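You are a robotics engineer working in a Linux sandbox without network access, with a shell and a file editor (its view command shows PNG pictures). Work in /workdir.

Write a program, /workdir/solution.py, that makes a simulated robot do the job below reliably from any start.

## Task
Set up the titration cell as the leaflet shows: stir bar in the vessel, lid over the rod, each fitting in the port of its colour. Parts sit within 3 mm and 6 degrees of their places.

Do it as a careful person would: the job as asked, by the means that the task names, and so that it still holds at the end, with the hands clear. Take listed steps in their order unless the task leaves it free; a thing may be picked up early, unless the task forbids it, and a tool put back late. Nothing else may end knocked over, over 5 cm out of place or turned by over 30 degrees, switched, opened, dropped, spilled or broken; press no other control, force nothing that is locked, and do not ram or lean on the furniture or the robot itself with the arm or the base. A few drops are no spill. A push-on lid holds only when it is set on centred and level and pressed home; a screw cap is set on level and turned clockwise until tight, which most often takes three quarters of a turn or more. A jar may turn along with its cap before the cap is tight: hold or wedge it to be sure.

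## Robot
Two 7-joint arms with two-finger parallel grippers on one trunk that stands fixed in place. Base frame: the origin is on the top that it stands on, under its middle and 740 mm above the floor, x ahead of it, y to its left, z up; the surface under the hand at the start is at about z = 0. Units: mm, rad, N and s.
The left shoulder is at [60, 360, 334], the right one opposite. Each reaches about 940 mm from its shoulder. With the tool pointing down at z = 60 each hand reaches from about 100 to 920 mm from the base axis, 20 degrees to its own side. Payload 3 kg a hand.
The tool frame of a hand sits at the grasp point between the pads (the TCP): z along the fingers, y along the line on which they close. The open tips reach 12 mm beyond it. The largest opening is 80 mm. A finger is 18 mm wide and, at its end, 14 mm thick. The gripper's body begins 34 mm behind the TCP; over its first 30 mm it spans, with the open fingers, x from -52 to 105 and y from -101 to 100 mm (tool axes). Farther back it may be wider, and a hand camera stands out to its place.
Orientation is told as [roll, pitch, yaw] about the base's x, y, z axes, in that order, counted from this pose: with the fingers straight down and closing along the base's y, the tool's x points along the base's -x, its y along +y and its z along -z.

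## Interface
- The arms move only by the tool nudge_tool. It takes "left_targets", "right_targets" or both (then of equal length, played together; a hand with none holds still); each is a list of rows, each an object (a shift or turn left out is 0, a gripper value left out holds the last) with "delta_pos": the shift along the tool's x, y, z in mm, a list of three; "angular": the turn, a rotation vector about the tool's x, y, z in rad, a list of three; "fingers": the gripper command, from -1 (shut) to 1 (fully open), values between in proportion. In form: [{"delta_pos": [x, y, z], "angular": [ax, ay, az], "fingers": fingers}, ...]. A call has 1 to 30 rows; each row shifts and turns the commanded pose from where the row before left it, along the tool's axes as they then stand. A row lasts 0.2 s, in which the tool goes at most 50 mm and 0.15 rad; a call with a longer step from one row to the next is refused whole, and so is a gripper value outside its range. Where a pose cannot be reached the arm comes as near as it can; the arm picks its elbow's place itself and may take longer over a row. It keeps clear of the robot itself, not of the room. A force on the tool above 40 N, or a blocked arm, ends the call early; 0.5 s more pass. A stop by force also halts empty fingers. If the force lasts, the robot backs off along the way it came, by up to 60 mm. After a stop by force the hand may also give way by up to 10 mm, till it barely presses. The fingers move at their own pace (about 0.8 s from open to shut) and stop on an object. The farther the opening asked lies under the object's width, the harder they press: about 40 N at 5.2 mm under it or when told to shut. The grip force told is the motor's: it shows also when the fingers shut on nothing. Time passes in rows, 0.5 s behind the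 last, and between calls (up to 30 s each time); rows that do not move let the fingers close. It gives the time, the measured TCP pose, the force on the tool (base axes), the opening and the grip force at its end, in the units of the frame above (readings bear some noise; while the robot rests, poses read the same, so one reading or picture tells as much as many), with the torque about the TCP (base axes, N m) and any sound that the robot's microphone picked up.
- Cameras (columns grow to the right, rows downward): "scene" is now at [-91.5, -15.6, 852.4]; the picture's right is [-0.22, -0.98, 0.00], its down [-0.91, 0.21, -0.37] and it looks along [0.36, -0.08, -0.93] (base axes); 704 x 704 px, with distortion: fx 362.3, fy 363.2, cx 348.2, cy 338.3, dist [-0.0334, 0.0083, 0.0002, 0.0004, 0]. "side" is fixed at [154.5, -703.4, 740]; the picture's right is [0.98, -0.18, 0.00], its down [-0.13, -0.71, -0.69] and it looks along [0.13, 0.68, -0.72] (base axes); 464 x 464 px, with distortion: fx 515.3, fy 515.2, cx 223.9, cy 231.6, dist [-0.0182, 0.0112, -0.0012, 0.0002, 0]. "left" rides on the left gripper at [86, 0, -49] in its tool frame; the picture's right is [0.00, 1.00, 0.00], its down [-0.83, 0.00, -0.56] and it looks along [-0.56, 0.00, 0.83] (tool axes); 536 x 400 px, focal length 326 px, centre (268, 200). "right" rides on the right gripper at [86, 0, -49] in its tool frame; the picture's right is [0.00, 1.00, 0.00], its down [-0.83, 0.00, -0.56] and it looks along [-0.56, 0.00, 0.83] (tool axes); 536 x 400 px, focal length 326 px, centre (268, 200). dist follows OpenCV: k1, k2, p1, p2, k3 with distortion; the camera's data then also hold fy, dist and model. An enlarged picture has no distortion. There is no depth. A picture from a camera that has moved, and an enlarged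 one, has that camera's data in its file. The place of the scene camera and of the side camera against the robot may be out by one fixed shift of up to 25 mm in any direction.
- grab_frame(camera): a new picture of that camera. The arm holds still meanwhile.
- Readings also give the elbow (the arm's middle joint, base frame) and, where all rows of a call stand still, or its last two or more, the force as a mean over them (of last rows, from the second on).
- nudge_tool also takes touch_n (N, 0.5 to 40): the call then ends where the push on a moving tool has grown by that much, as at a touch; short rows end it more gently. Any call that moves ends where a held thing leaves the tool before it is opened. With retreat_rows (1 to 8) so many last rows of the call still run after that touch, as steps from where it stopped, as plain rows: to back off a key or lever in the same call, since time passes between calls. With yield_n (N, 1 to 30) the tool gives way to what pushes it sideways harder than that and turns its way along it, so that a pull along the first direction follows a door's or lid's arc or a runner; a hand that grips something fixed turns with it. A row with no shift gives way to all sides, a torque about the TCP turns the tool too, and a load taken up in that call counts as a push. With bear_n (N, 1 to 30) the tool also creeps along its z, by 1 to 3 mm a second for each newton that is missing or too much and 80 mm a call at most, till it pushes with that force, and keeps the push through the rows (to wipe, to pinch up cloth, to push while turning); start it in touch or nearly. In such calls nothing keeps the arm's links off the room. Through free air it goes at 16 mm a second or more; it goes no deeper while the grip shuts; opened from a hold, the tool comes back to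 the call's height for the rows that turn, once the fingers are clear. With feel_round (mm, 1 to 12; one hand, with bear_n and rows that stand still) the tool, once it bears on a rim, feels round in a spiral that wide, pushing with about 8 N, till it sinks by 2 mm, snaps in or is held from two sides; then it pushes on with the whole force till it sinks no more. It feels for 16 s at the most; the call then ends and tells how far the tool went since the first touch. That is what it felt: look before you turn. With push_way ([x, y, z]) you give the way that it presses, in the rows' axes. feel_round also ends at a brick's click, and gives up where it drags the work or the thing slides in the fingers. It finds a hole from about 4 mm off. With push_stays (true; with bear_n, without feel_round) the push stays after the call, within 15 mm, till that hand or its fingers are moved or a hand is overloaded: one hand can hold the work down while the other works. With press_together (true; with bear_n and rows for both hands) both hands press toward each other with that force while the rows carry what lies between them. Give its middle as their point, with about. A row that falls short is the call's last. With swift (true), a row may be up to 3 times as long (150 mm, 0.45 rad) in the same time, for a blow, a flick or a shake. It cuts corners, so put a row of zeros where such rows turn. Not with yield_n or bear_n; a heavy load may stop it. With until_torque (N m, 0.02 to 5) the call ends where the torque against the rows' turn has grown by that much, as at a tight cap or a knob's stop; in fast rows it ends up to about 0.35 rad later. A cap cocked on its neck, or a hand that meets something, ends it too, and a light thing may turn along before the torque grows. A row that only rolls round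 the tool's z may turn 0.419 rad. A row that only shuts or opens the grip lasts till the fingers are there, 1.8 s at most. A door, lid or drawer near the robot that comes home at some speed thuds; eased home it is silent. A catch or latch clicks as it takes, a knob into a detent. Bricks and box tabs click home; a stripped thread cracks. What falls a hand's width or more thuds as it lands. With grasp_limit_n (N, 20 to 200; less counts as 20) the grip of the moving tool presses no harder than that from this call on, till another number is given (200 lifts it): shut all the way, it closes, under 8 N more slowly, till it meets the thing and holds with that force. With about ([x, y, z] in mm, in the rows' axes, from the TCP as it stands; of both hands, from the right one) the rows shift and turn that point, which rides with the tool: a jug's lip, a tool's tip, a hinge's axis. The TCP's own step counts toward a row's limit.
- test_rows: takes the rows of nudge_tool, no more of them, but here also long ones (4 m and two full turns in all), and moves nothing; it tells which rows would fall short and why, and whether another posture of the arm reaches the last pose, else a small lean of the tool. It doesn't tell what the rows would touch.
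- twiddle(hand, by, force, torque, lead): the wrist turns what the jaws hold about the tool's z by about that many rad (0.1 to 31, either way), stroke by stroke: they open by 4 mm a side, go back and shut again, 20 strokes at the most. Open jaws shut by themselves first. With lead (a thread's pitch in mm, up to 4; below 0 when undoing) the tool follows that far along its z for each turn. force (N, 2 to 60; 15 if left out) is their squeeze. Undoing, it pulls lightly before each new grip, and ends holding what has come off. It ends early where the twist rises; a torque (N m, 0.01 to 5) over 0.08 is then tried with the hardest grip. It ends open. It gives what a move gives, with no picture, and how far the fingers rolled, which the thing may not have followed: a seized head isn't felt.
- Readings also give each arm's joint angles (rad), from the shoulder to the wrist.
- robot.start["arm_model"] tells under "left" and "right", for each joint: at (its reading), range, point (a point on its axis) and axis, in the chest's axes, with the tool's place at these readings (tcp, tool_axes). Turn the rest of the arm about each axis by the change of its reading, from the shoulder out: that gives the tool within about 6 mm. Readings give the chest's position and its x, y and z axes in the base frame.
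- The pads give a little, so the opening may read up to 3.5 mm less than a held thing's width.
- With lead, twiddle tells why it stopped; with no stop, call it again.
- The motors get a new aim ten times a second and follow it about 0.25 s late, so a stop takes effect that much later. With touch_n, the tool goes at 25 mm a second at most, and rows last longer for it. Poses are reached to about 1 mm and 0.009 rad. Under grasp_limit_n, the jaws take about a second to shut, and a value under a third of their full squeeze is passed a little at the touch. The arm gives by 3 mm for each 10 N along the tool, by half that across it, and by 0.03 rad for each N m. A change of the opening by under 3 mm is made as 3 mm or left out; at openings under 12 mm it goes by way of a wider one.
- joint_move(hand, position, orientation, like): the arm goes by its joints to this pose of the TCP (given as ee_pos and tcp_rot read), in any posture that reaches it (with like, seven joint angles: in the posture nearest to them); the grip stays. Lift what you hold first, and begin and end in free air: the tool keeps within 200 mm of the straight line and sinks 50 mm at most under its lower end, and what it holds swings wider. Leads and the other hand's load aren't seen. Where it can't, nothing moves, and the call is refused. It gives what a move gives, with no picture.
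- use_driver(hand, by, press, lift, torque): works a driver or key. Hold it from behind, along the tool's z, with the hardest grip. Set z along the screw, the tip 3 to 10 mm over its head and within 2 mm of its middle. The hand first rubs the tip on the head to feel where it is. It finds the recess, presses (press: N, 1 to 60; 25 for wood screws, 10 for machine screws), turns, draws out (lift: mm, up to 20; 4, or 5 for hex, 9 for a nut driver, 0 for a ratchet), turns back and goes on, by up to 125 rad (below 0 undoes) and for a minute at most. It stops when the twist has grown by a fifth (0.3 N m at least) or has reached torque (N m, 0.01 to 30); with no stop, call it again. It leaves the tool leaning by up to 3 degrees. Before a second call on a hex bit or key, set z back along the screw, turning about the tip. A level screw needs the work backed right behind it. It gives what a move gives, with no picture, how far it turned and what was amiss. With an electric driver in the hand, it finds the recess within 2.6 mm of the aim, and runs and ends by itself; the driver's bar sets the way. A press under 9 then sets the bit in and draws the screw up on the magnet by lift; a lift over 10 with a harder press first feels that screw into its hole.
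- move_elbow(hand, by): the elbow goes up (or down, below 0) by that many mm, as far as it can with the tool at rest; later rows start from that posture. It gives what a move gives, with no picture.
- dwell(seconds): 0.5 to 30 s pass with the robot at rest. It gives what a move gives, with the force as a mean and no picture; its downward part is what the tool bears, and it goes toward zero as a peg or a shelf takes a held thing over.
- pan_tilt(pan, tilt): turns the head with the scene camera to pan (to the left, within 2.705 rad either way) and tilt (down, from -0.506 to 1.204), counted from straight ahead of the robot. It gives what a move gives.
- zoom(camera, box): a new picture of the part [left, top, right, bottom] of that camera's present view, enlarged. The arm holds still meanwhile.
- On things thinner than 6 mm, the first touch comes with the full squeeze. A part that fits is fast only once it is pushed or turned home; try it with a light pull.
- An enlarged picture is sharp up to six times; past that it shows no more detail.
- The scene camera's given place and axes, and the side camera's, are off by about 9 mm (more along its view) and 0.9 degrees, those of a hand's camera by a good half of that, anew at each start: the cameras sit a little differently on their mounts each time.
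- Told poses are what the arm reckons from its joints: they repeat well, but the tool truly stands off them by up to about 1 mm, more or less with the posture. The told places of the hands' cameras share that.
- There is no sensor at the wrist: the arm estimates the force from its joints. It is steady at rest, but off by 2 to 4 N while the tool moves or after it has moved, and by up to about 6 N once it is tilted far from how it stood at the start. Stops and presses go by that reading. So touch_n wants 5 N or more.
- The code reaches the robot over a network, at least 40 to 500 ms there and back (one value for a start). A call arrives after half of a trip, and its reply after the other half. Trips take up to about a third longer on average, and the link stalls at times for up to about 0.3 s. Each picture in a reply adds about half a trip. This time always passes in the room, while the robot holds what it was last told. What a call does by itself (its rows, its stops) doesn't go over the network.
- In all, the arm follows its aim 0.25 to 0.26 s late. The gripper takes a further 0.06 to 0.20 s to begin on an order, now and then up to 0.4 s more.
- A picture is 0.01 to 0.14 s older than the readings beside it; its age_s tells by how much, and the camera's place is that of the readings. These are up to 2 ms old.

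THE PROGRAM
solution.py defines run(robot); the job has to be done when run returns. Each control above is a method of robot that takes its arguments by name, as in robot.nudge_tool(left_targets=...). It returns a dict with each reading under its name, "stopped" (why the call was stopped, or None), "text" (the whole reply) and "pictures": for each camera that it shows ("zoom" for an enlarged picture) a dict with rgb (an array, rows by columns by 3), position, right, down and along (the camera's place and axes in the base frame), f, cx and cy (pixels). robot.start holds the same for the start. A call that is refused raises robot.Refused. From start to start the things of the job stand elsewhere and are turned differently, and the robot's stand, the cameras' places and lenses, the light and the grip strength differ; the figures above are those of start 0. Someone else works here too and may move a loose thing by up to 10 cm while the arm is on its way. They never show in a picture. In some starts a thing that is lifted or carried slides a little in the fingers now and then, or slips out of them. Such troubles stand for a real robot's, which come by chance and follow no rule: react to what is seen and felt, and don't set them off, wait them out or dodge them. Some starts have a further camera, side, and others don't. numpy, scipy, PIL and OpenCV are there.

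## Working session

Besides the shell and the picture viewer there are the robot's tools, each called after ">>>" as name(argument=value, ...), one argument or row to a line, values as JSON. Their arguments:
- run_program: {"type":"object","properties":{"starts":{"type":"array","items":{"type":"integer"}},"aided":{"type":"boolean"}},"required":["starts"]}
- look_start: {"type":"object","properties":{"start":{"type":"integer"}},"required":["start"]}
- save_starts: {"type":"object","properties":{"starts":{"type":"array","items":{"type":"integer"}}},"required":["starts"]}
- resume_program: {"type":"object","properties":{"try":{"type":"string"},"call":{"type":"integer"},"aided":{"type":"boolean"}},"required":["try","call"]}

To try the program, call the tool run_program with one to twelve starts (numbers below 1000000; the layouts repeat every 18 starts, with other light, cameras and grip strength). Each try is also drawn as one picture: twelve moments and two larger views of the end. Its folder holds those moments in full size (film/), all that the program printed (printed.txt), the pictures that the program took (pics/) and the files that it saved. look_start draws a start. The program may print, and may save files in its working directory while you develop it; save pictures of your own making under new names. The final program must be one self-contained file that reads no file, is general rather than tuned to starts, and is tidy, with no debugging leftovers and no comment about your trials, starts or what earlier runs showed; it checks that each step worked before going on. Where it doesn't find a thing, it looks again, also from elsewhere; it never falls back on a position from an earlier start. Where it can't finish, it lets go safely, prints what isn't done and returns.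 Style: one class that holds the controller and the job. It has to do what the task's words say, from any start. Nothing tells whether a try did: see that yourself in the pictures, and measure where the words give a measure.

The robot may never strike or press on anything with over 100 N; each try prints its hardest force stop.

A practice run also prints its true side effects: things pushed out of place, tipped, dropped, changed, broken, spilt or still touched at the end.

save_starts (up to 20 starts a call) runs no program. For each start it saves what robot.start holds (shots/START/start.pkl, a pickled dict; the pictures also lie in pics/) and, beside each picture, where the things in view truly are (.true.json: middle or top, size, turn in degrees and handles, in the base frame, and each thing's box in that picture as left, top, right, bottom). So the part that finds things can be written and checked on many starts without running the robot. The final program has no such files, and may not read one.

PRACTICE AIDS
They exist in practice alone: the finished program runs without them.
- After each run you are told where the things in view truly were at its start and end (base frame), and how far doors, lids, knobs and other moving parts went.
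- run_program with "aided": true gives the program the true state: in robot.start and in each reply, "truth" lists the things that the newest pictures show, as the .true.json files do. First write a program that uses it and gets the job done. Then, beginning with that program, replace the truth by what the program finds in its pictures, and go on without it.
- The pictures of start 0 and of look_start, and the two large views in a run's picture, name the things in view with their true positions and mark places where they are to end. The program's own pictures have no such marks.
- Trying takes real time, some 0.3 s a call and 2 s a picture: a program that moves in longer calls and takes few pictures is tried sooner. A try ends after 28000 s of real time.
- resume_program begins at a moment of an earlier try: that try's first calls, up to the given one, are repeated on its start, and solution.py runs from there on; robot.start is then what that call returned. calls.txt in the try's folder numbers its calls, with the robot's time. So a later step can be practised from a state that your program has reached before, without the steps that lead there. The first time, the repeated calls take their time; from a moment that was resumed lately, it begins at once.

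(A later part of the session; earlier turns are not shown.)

View /workdir/v/m0.png

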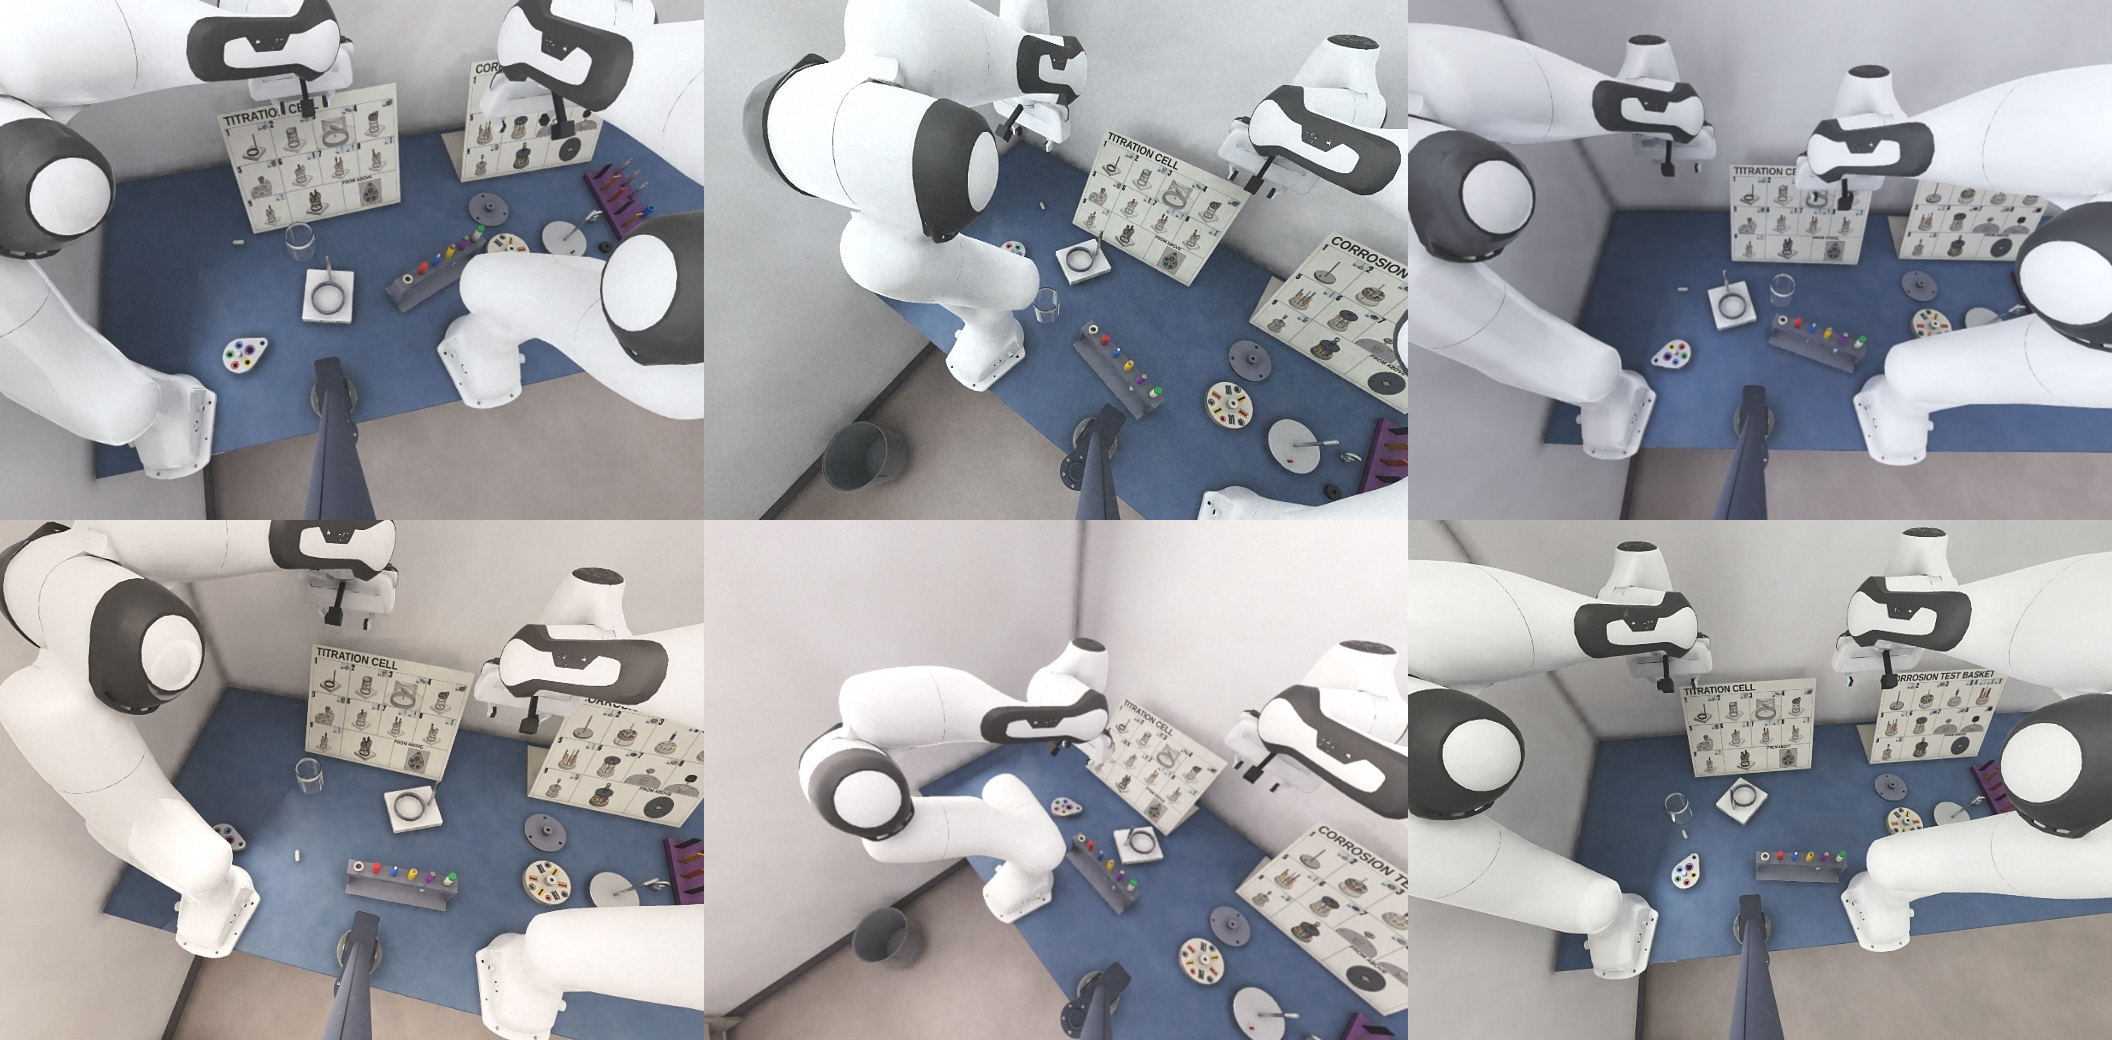

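View /workdir/v/m1.png

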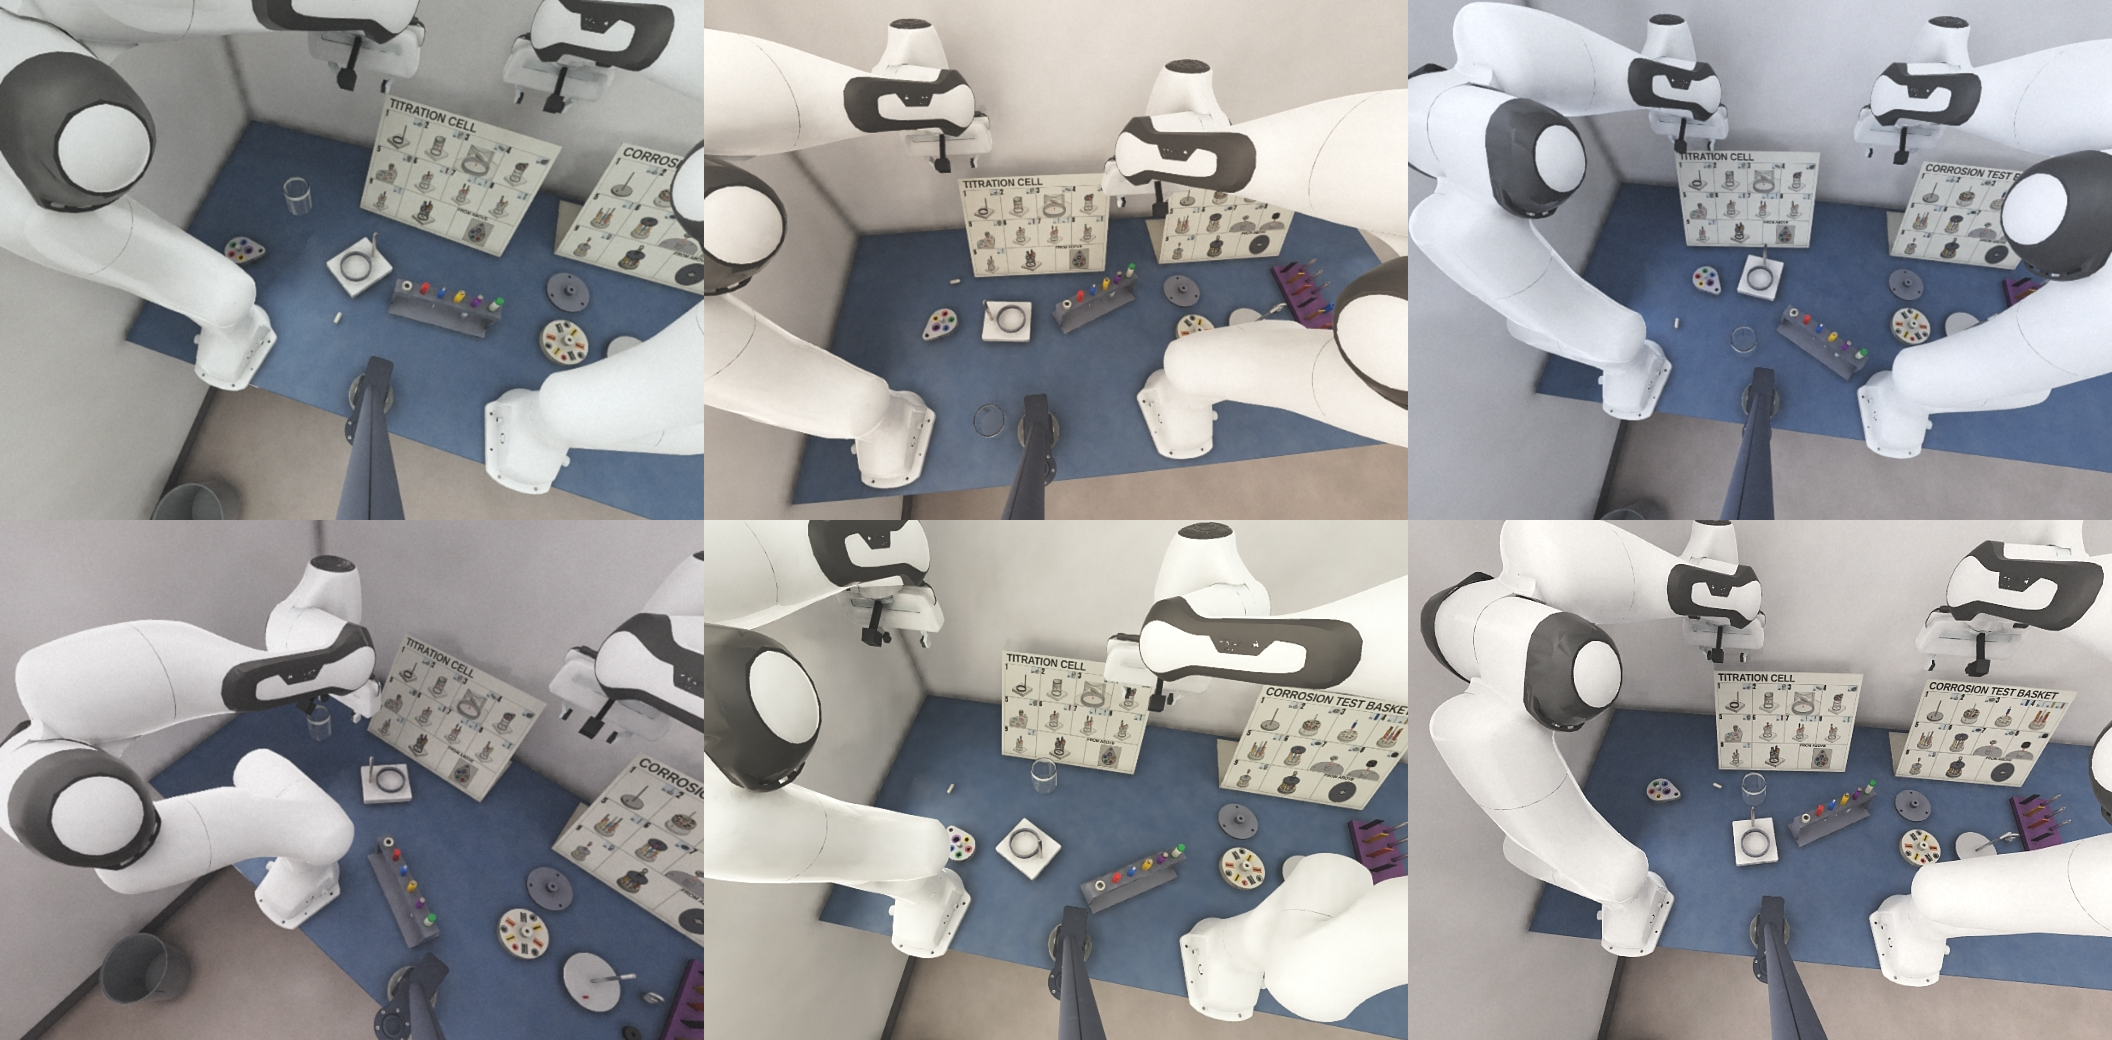

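View /workdir/v/m2.png

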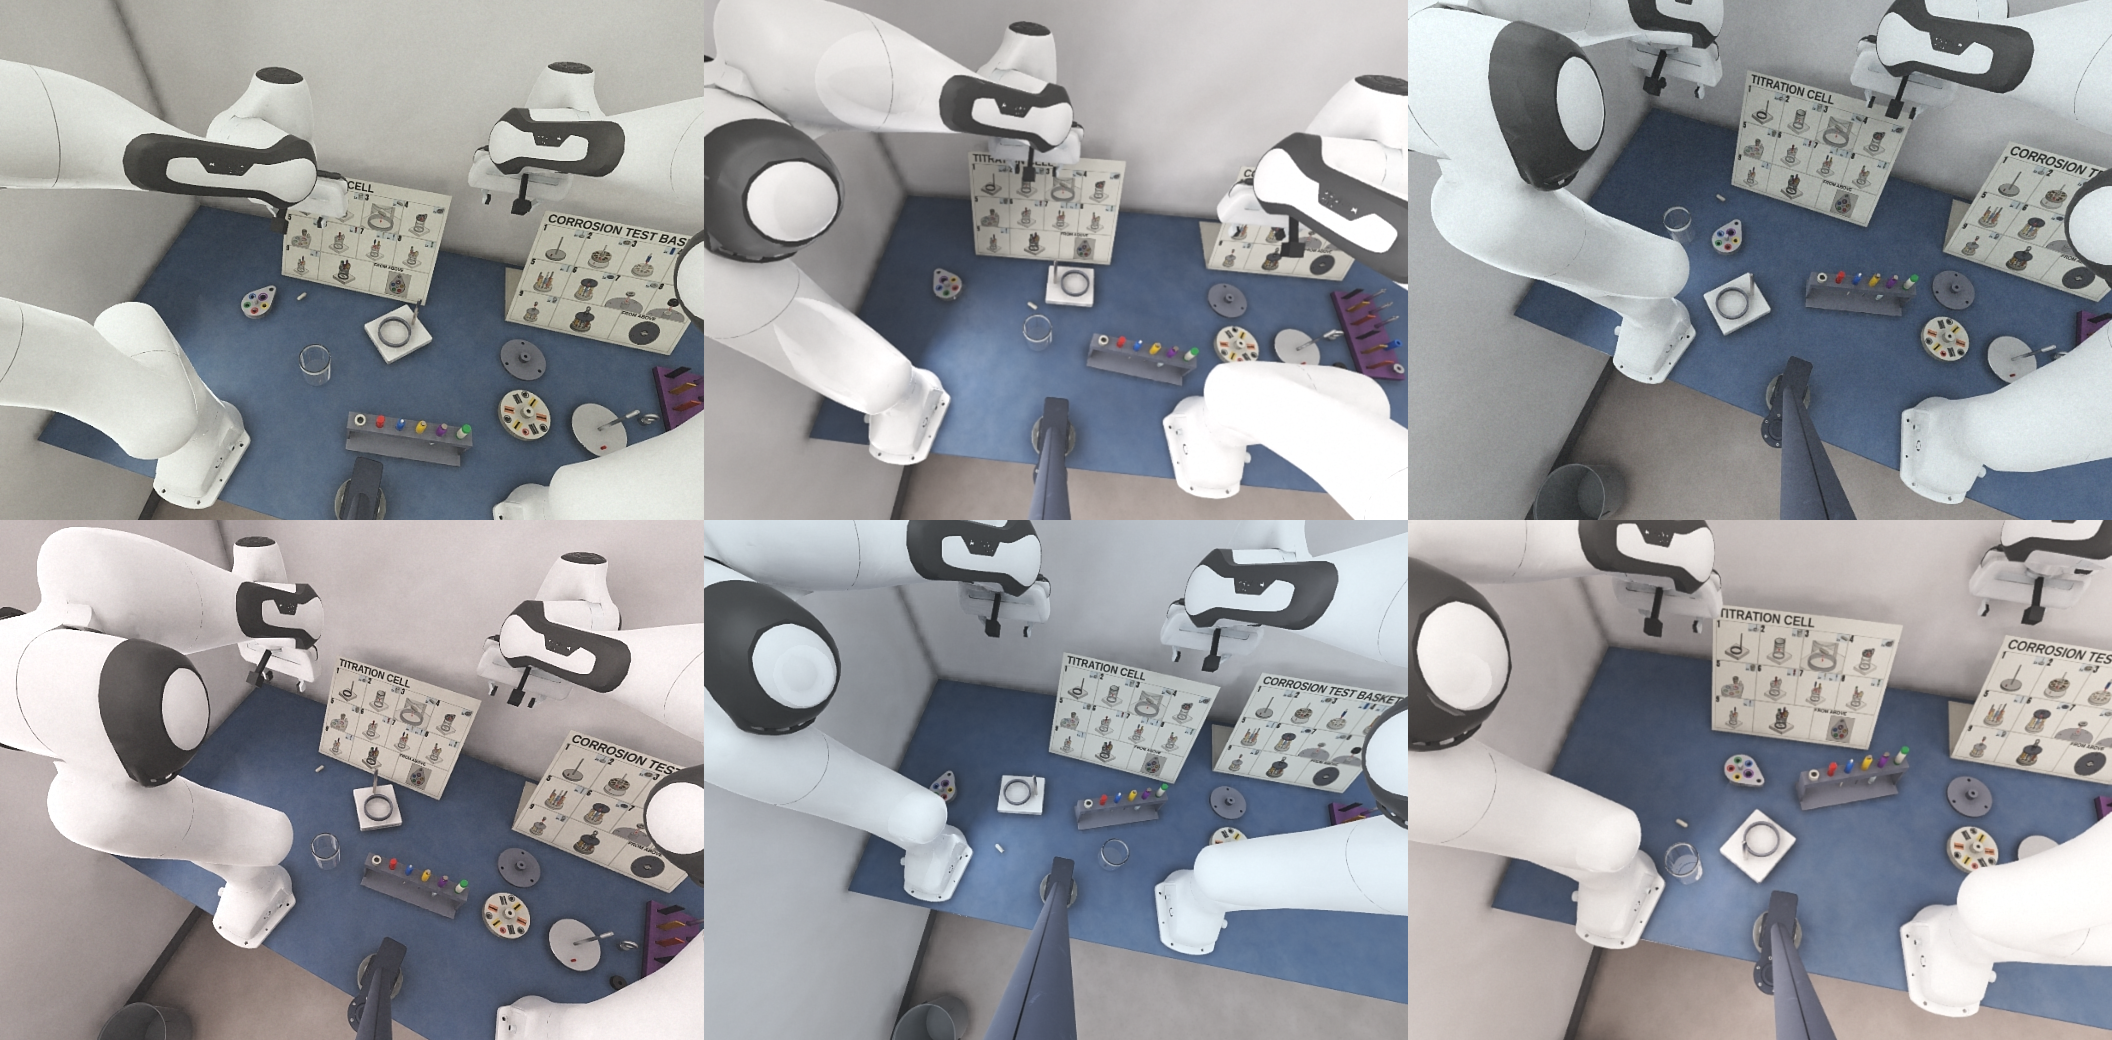

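```bash
cd /workdir; cat > solution.py <<'E'
import numpy as np
def run(robot):
    r=robot.zoom(camera='left',box=[0,0,268,200]); print(r['text']); print({k:v for k,v in r['pictures']['zoom'].items() if k!='rgb'}, r['pictures']['zoom']['rgb'].shape)
    robot.zoom(camera='left',box=[268,0,536,200])
    robot.zoom(camera='left',box=[0,130,268,330])
    robot.zoom(camera='left',box=[268,130,536,330])
    r=robot.zoom(camera='scene',box=[215,120,405,280]); print({k:v for k,v in r['pictures']['zoom'].items() if k!='rgb'}, r['pictures']['zoom']['rgb'].shape)
    robot.zoom(camera='scene',box=[200,340,320,440])
    robot.zoom(camera='scene',box=[260,250,380,370])
    robot.zoom(camera='scene',box=[380,250,500,370])
    robot.zoom(camera='side',box=[170,270,350,460])
    robot.zoom(camera='side',box=[110,140,210,220])
    robot.zoom(camera='side',box=[170,150,320,280])
    r=robot.grab_frame(camera='left'); print(r.keys()); print(r['text'])
    r=robot.nudge_tool(left_targets=[{'delta_pos':[10,0,0]}]); print(r.keys()); print(r['text'], r['pictures'].keys())
    r=robot.test_rows(left_targets=[{'delta_pos':[300,0,0]},{'delta_pos':[0,-900,0]}]); print(r)
    print([m for m in dir(robot) if not m.startswith('_')])
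E
```

```text
(no output)
```

>>> run_program(
  starts=[0],
  aided=true,
)

```text
start 0: the program ran to its end; ended at 6 s after 14 calls; force stops 0; side effects: none; picture: runs/002_start0/film.png
truly, at the start (base frame, mm): cell stand middle [249.0, -35.0, 70.0], turned -105.0 degrees; titration vessel middle [397.0, 10.0, 43.0], turned 157.0 degrees; long stir bar middle [457.0, 176.0, 5.0], turned -99.0 degrees; cell lid middle [146.0, 184.0, 19.0], turned -161.0 degrees; electrode sleeve middle [214.0, -216.0, 98.0], turned -69.0 degrees; glass electrode middle [270.0, -366.0, 79.0], turned -69.0 degrees; dosing tip middle [242.0, -291.0, 81.0], turned -69.0 degrees; temperature probe middle [256.0, -328.0, 83.0], turned -69.0 degrees; drying tube middle [285.0, -403.0, 117.0], turned -69.0 degrees; port stopper middle [228.0, -253.0, 107.0], turned -69.0 degrees; leaflet middle [580.0, -74.0, 133.0], turned -87.0 degrees; keeper disc middle [418.0, -525.0, 12.0], turned -90.0 degrees; fitting holder middle [249.0, -310.0, 49.0], turned -69.0 degrees; slotted carrier middle [273.0, -525.0, 18.0], turned -90.0 degrees; leaflet middle [622.0, -690.0, 133.0], turned -90.0 degrees; basket foot middle [278.0, -690.0, 74.0], turned -90.0 degrees
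truly, at the end (base frame, mm): cell stand middle [249.0, -35.0, 70.0], turned -105.0 degrees; titration vessel middle [397.0, 10.0, 43.0], turned 157.0 degrees; long stir bar middle [457.0, 176.0, 5.0], turned -99.0 degrees; cell lid middle [146.0, 184.0, 19.0], turned -161.0 degrees; electrode sleeve middle [214.0, -216.0, 98.0], turned -69.0 degrees; glass electrode middle [270.0, -366.0, 79.0], turned -69.0 degrees; dosing tip middle [242.0, -291.0, 81.0], turned -69.0 degrees; temperature probe middle [256.0, -328.0, 83.0], turned -69.0 degrees; drying tube middle [285.0, -403.0, 117.0], turned -69.0 degrees; port stopper middle [228.0, -253.0, 107.0], turned -69.0 degrees; leaflet middle [580.0, -74.0, 133.0], turned -87.0 degrees; keeper disc middle [418.0, -525.0, 12.0], turned -90.0 degrees; fitting holder middle [249.0, -310.0, 49.0], turned -69.0 degrees; slotted carrier middle [273.0, -525.0, 18.0], turned -90.0 degrees; leaflet middle [622.0, -690.0, 133.0], turned -90.0 degrees; basket foot middle [278.0, -690.0, 74.0], turned -90.0 degrees
s the last pose from here)', 'left hand would fall short': 'row 2 (row 2: the arm would meet the other arm; short by 694.0 mm and 0.0 rad; no clear posture reaches the last pose from here)', 'truth': [{'name': 'cell stand', 'centre': [249.0, -35.0, 70.0], 'size': [120.0, 135.0, 139.0], 'yaw': -105.0, 'tilt': 0, 'foot_top_z': [0.0, 139.0]}, {'name': 'titration vessel', 'centre': [397.0, 10.0, 43.0], 'size': [72.0, 72.0, 85.0], 'yaw': 157.0, 'tilt': 0, 'foot_top_z': [0.0, 85.0]}, {'name': 'long stir bar', 'centre': [457.0, 176.0, 5.0], 'size': [30.0, 10.0, 10.0], 'yaw': -99.0, 'tilt': 0, 'foot_top_z': [0.0, 10.0]}, {'name': 'cell lid', 'centre': [146.0, 184.0, 19.0], 'size': [82.0, 112.0, 37.0], 'yaw': -161.0, 'tilt':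 0, 'foot_top_z': [0.0, 37.0]}, {'name': 'electrode sleeve', 'centre': [214.0, -216.0, 98.0], 'size': [22.0, 22.0, 24.0], 'yaw': -69.0, 'tilt': 0, 'foot_top_z': [86.0, 110.0]}, {'name': 'glass electrode', 'centre': [270.0, -366.0, 79.0], 'size': [16.0, 16.0, 133.0], 'yaw': -69.0, 'tilt': 0, 'foot_top_z': [13.0, 146.0]}, {'name': 'dosing tip', 'centre': [242.0, -291.0, 81.0], 'size': [15.0, 15.0, 124.0], 'yaw': -69.0, 'tilt': 0, 'foot_top_z': [19.0, 143.0]}, {'name': 'temperature probe', 'centre': [256.0, -328.0, 83.0], 'size': [15.0, 15.0, 128.0], 'yaw': -69.0, 'tilt': 0, 'foot_top_z': [19.0, 147.0]}, {'name': 'drying tube', 'centre': [285.0, -403.0, 117.0], 'size': [16.0, 16.0, 74.0], 'yaw': -69.0, 'tilt': 0, 'foot_top_z': [80.0, 154.0]}, {'name': 'port stopper', 'centre': [228.0, -253.0, 107.0], 'size': [16.0, 16.0, 56.0], 'yaw': -69.0, 'tilt': 0, 'foot_top_z': [79.0, 135.0]}, {'name': 'leaflet', 'centre': [580.0, -74.0, 133.0], 'size': [420.0, 193.0, 265.0], 'yaw': -87.0, 'tilt': 0, 'foot_top_z': [0.0, 265.0]}, {'name': 'keeper disc', 'centre': [418.0, -525.0, 12.0], 'size': [112.0, 112.0, 24.0], 'yaw': -90.0, 'tilt': 0, 'foot_top_z': [0.0, 24.0]}, {'name': 'fitting holder', 'centre': [249.0, -310.0, 49.0], 'size': [250.0, 80.0, 98.0], 'yaw': -69.0, 'tilt': 0, 'foot_top_z': [0.0, 98.0]}, {'name': 'slotted carrier', 'centre': [273.0, -525.0, 18.0], 'size': [112.0, 112.0, 36.0], 'yaw': -90.0, 'tilt': 0, 'foot_top_z': [0.0, 36.0]}, {'name': 'leaflet', 'centre': [622.0, -690.0, 133.0], 'size': [420.0, 193.0, 265.0], 'yaw': -90.0, 'tilt': 0, 'foot_top_z': [0.0, 265.0]}, {'name': 'basket foot', 'centre': [278.0, -690.0, 74.0], 'size': [120.0, 120.0, 148.0], 'yaw': -90.0, 'tilt': 0, 'foot_top_z': [0.0, 148.0]}], 'pictures': {}}
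['Refused', 'start']
```

```bash
cd /workdir; ls -R runs/002_start0; cut -c1-900 runs/002_start0/printed.txt; cat runs/002_start0/calls.txt | cut -c1-300
```

```text
runs/002_start0:
calls.txt
film
film.png
pics
printed.txt
solution.py

runs/002_start0/film:
00_0s.png
01_0s.png
02_0s.png
03_6s.png
04_6s.png
05_6s.png
06_6s.png
07_6s.png
08_6s.png
09_6s.png
10_6s.png
11_6s.png

runs/002_start0/pics:
000_left.json
000_left.png
000_right.json
000_right.png
000_scene.json
000_scene.png
000_side.json
000_side.png
001_zoom.json
001_zoom.png
002_zoom.json
002_zoom.png
003_zoom.json
003_zoom.png
004_zoom.json
004_zoom.png
005_zoom.json
005_zoom.png
006_zoom.json
006_zoom.png
007_zoom.json
007_zoom.png
008_zoom.json
008_zoom.png
009_zoom.json
009_zoom.png
010_zoom.json
010_zoom.png
011_zoom.json
011_zoom.png
012_left.json
012_left.png
2.00 times; it has an f, cx and cy of its own
{'position': array([471.2, -54.1, 365.6]), 'right': array([0.0011, 1.    , 0.0011]), 'down': array([ 0.8272, -0.0016,  0.5619]), 'along': array([ 5.619e-01,  3.000e-04, -8.272e-01]), 'f': 651.8, 'cx': 536.0, 'cy': 400.0, 'age_s': 0.097} (400, 536, 3)
{'position': array([-91.5, -15.6, 852.4]), 'right': array([-0.2214, -0.9752,  0.    ]), 'down': array([-0.9067,  0.2059, -0.3681]), 'along': array([ 0.359 , -0.0815, -0.9298]), 'f': 1322.8, 'cx': 494.1, 'cy': 862.1, 'age_s': 0.074} (704, 704, 3)
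dict_keys(['stopped', 'text', 'taken', 'truth', 'pictures'])
taken
dict_keys(['stopped', 'text', 't', 'left_ee_pos', 'left_tcp_rot', 'left_ft_force', 'left_torque', 'left_opening', 'left_grasp_force', 'left_joint angles', 'left_elbow', 'right_ee_pos', 'right_tcp_rot', 'right_ft_force', 'right_torque', 'right_opening', 'right_grasp_force', 'right_joint angles', 'right_elbow', "left joints allow a turn about the tool's z of", 'chest position', 'chest axes', 'head pan, tilt', 'truth', 'pictures'])
t: 5.9
left_ee_pos: [546.9, -54.2, 316.1]
left_tcp_rot: [0.0, -0.002, 0.0]
left_ft_force: [1.0, 0.8, -0.4]
left_torque: [-0.01, 0.01, -0.07]
left_opening: 79.9
left_grasp_force: 0.2
left_joint angles: [0.609, 0.29, 0.108, 1.726, -0.035, 1.126, 0.728]
left_elbow: [193.0, 256.0, 613.0]
right_ee_pos: [387.5, -456.2, 349.1]
right_tcp_rot: [0.001, 0.0, 0.0]
right_ft_force: [0.0, 0.0, 0.1]
right_torque: [0.0, 0.01, 0.0]
right_opening: 79.9
right_grasp_force: 0.1
right_joint angles: [-0.281, -0.672, -0.003, 2.651, -0.002, 1.162, -0.283]
right_elbow: [-67.0, -323.9, 633.0]
left joints allow a turn about the tool's z of: [4.538, -1.396]
chest position: [-0.1, 0.1, 334.0]
chest axes: [[1.0, 0.0, 0.0], [0.0, 1.0, 0.0], [0.0, 0.0, 1.0]]
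head pan, tilt: [-0.223, 1.194] dict_keys([])
{'stopped': None, 'text': 'left hand would fall short: row 2 (row 2: the arm would meet the other arm; short by 694.0 mm and 0.0 rad; no clear posture reaches the last pose from here)', 'left hand would fall short': 'row 2 (row 2: the arm would meet the other arm; short by 694.0 mm and 0.0 rad; no clear posture reaches the last pose from here)', 'truth': [{'name': 'cell stand', 'centre': [249.0, -35.0, 70.0], 'size': [120.0, 135.0, 139.0], 'yaw': -105.0, 'tilt': 0, 'foot_top_z': [0.0, 139.0]}, {'name': 'titration vessel', 'centre': [397.0, 10.0, 43.0], 'size': [72.0, 72.0, 85.0], 'yaw': 157.0, 'tilt': 0, 'foot_top_z': [0.0, 85.0]}, {'name': 'long stir bar', 'centre': [457.0, 176.0, 5.0], 'size': [30.0, 10.0, 10.0], 'yaw': -99.0, 'tilt': 0, 'foot_top_z': [0.0, 10.0]}, {'name': 'cell lid', 'centre': [146.0, 184.0, 19.0], 'size': [82.0, 112.0, 37.0], 'yaw': -161.0, 'tilt': 0, 'foot_top_z': 
['Refused', 'start']
1 0.2 s zoom
2 0.6 s zoom
3 1.0 s zoom
4 1.4 s zoom
5 1.8 s zoom
6 2.2 s zoom
7 2.7 s zoom
8 3.1 s zoom
9 3.5 s zoom
10 3.9 s zoom
11 4.4 s zoom
12 4.8 s grab_frame
13 5.9 s nudge_tool
14 6.2 s test_rows
```

```bash
cd /workdir; python3 -c "
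import cv2,numpy as np
p='runs/002_start0/pics/%03d_zoom.png'
I=[cv2.imread(p%i) for i in range(1,12)]
print([i.shape for i in I])
r=lambda i:cv2.rotate(i,cv2.ROTATE_180)
cv2.imwrite('v/a.png',cv2.resize(np.vstack([np.hstack([r(I[3]),r(I[2])]),np.hstack([r(I[1]),r(I[0])])]),None,fx=1.5,fy=1.5,interpolation=cv2.INTER_CUBIC))
cv2.imwrite('v/b.png',np.vstack([np.hstack([I[4],I[5]]),np.hstack([I[6],I[7]])]))
cv2.imwrite('v/c.png',np.hstack(I[8:]))
"
```

```text
[(400, 536, 3), (400, 536, 3), (400, 536, 3), (400, 536, 3), (704, 704, 3), (704, 704, 3), (704, 704, 3), (704, 704, 3), (464, 464, 3), (464, 464, 3), (464, 464, 3)]
```

View /workdir/v/a.png

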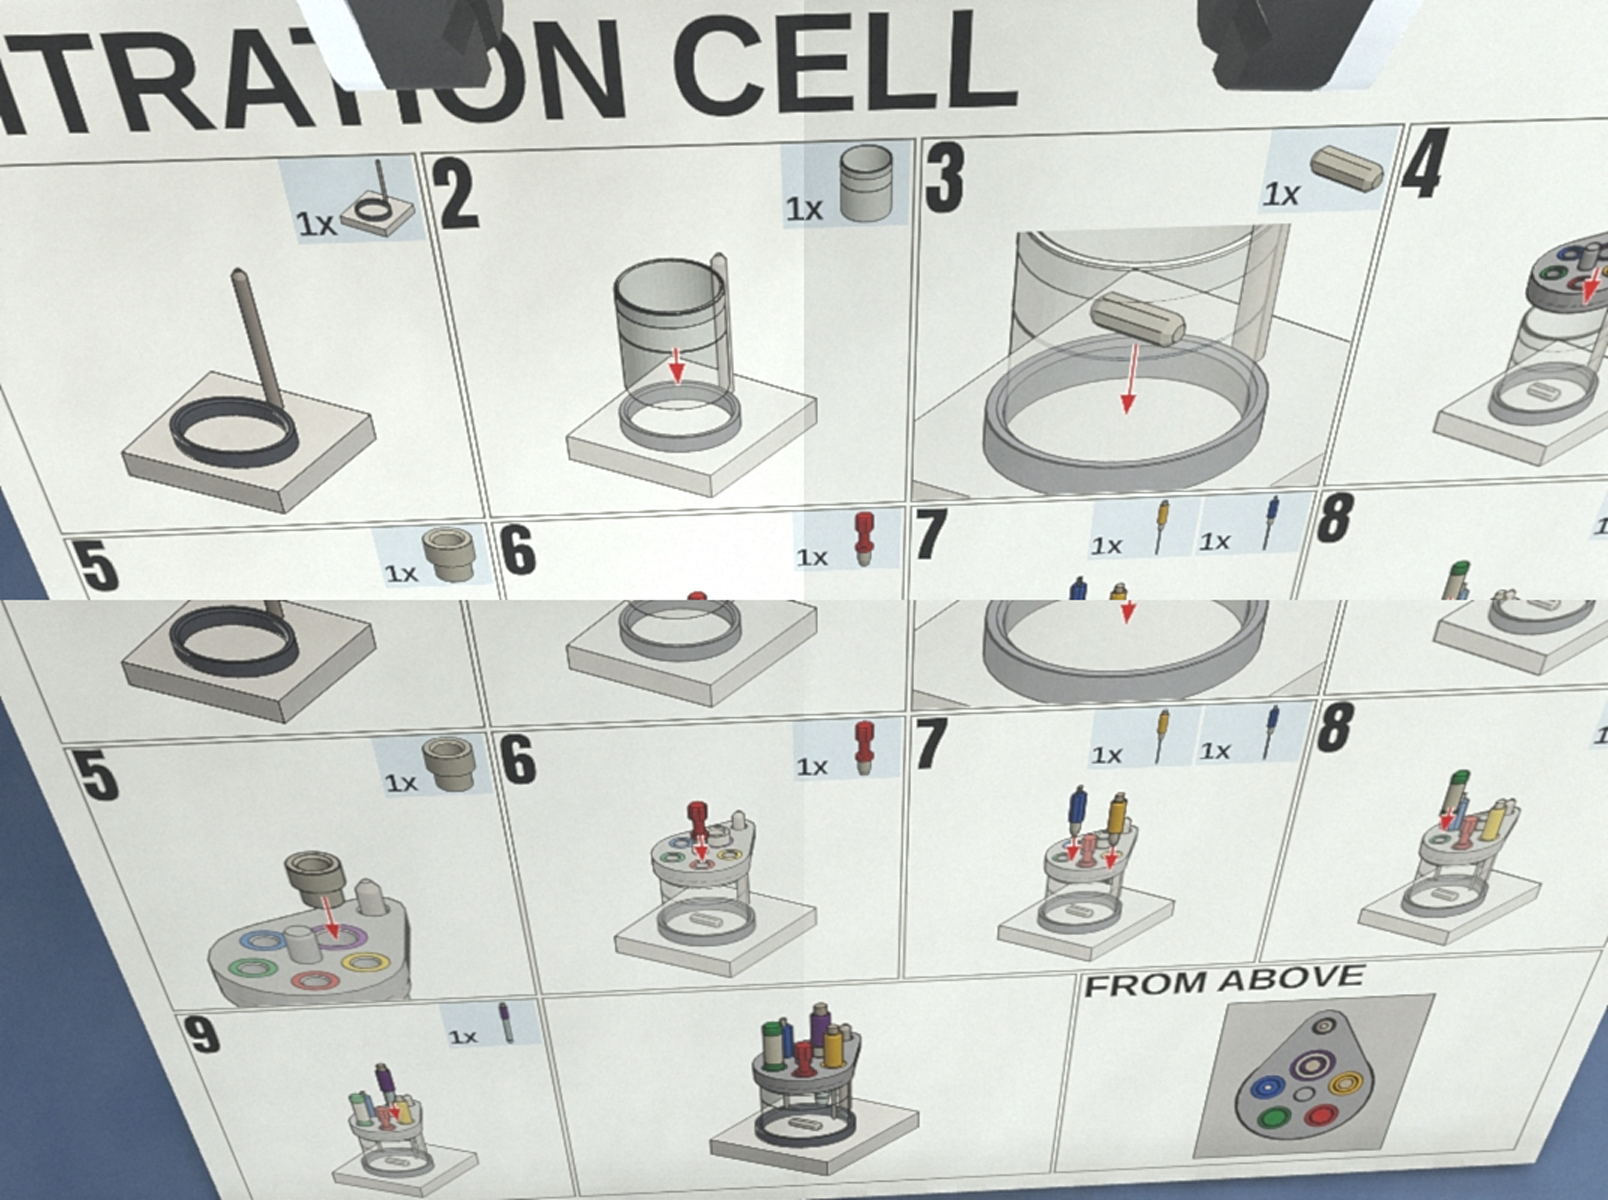

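View /workdir/v/b.png

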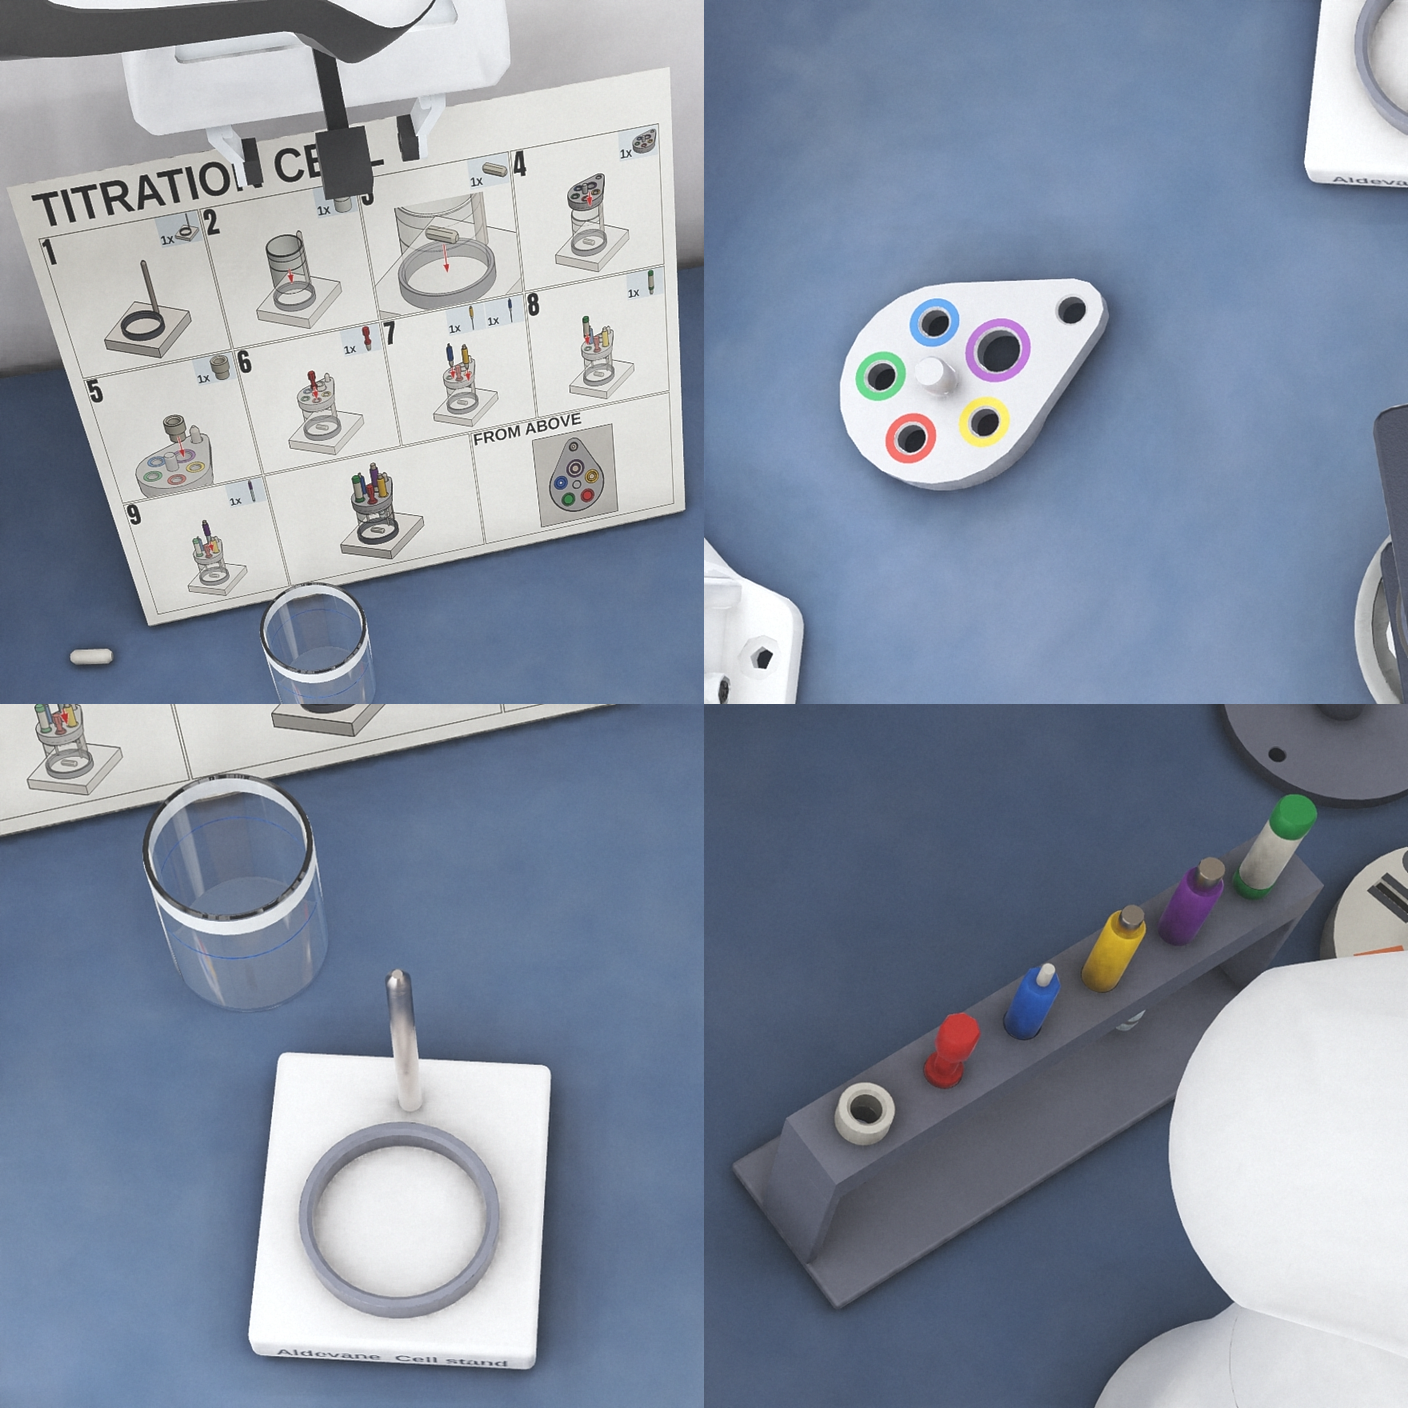

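View /workdir/v/c.png

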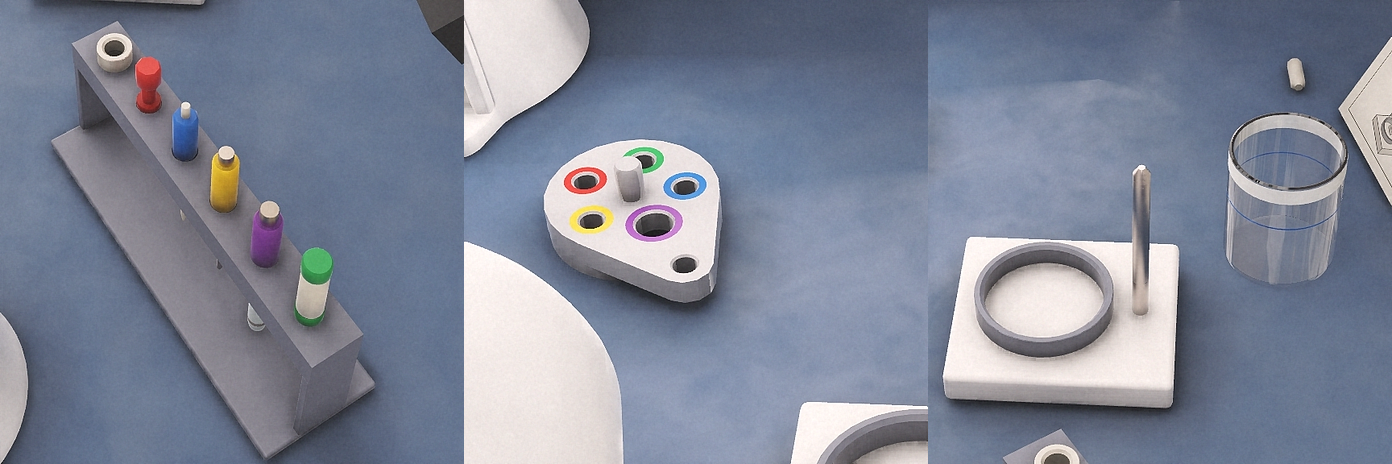

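View /workdir/runs/002_start0/film.png

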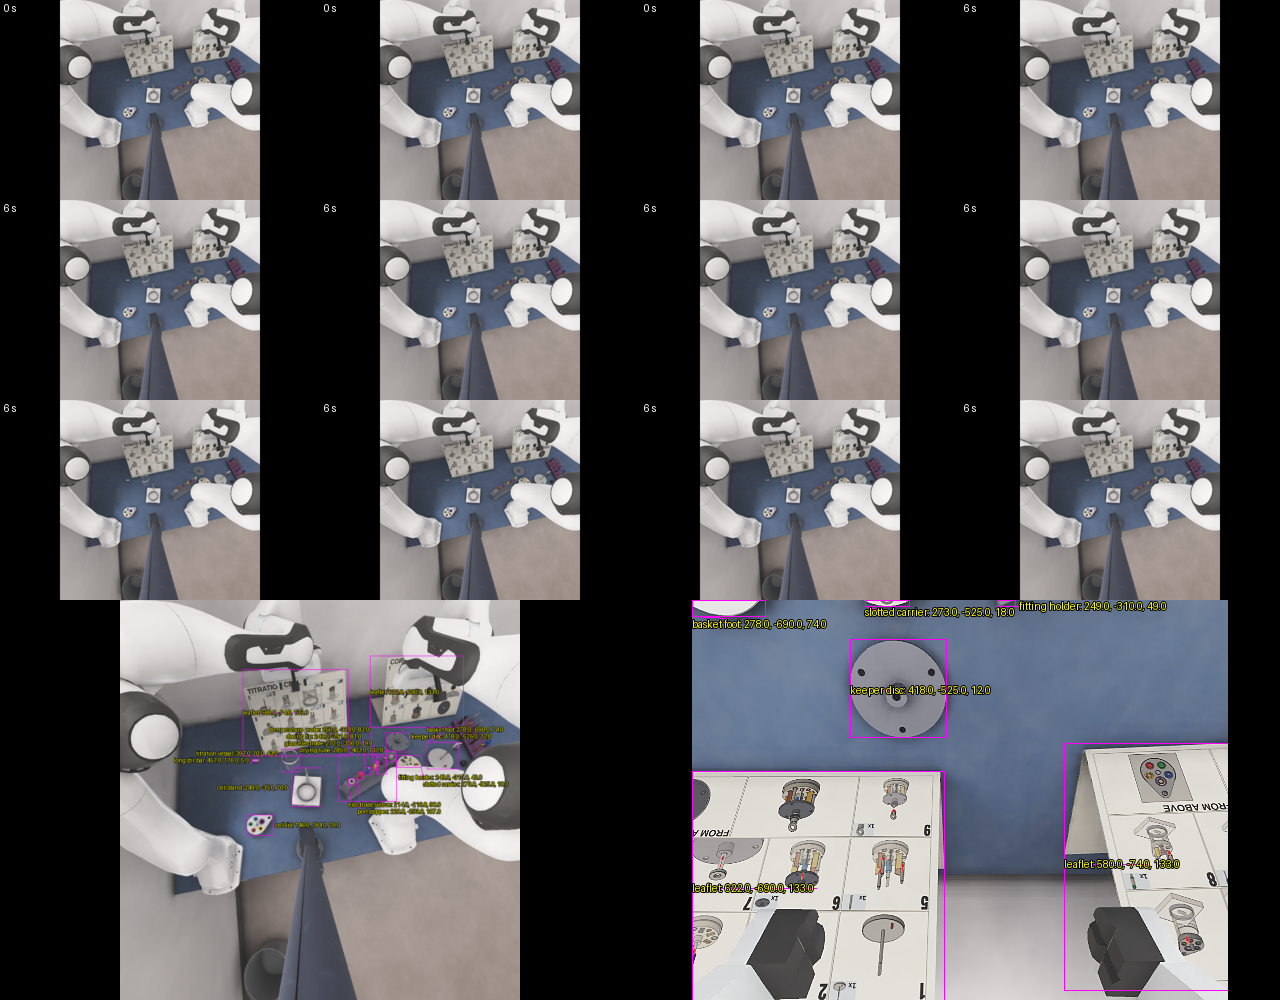

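>>> save_starts(
  starts=[18,19,20,21,22,23,24,25,26,27,28,29,30,31,32,33,34,35],
)

```text
shots/18: start.pkl, pics/000_scene.true.json, pics/000_right.true.json, pics/000_left.true.json, pics/000_side.true.json
shots/19: start.pkl, pics/000_scene.true.json, pics/000_right.true.json, pics/000_left.true.json, pics/000_side.true.json
shots/20: start.pkl, pics/000_scene.true.json, pics/000_right.true.json, pics/000_left.true.json, pics/000_side.true.json
shots/21: start.pkl, pics/000_scene.true.json, pics/000_right.true.json, pics/000_left.true.json, pics/000_side.true.json
shots/22: start.pkl, pics/000_scene.true.json, pics/000_right.true.json, pics/000_left.true.json, pics/000_side.true.json
shots/23: start.pkl, pics/000_scene.true.json, pics/000_right.true.json, pics/000_left.true.json, pics/000_side.true.json
shots/24: start.pkl, pics/000_scene.true.json, pics/000_right.true.json, pics/000_left.true.json, pics/000_side.true.json
shots/25: start.pkl, pics/000_scene.true.json, pics/000_right.true.json, pics/000_left.true.json, pics/000_side.true.json
shots/26: start.pkl, pics/000_scene.true.json, pics/000_right.true.json, pics/000_left.true.json, pics/000_side.true.json
shots/27: start.pkl, pics/000_scene.true.json, pics/000_right.true.json, pics/000_left.true.json, pics/000_side.true.json
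shots/28: start.pkl, pics/000_scene.true.json, pics/000_right.true.json, pics/000_left.true.json, pics/000_side.true.json
shots/29: start.pkl, pics/000_scene.true.json, pics/000_right.true.json, pics/000_left.true.json, pics/000_side.true.json
shots/30: start.pkl, pics/000_scene.true.json, pics/000_right.true.json, pics/000_left.true.json, pics/000_side.true.json
shots/31: start.pkl, pics/000_scene.true.json, pics/000_right.true.json, pics/000_left.true.json, pics/000_side.true.json
shots/32: start.pkl, pics/000_scene.true.json, pics/000_right.true.json, pics/000_left.true.json, pics/000_side.true.json
shots/33: start.pkl, pics/000_scene.true.json, pics/000_right.true.json, pics/000_left.true.json, pics/000_side.true.json
shots/34: start.pkl, pics/000_scene.true.json, pics/000_right.true.json, pics/000_left.true.json, pics/000_side.true.json
shots/35: start.pkl, pics/000_scene.true.json, pics/000_right.true.json, pics/000_left.true.json, pics/000_side.true.json
```

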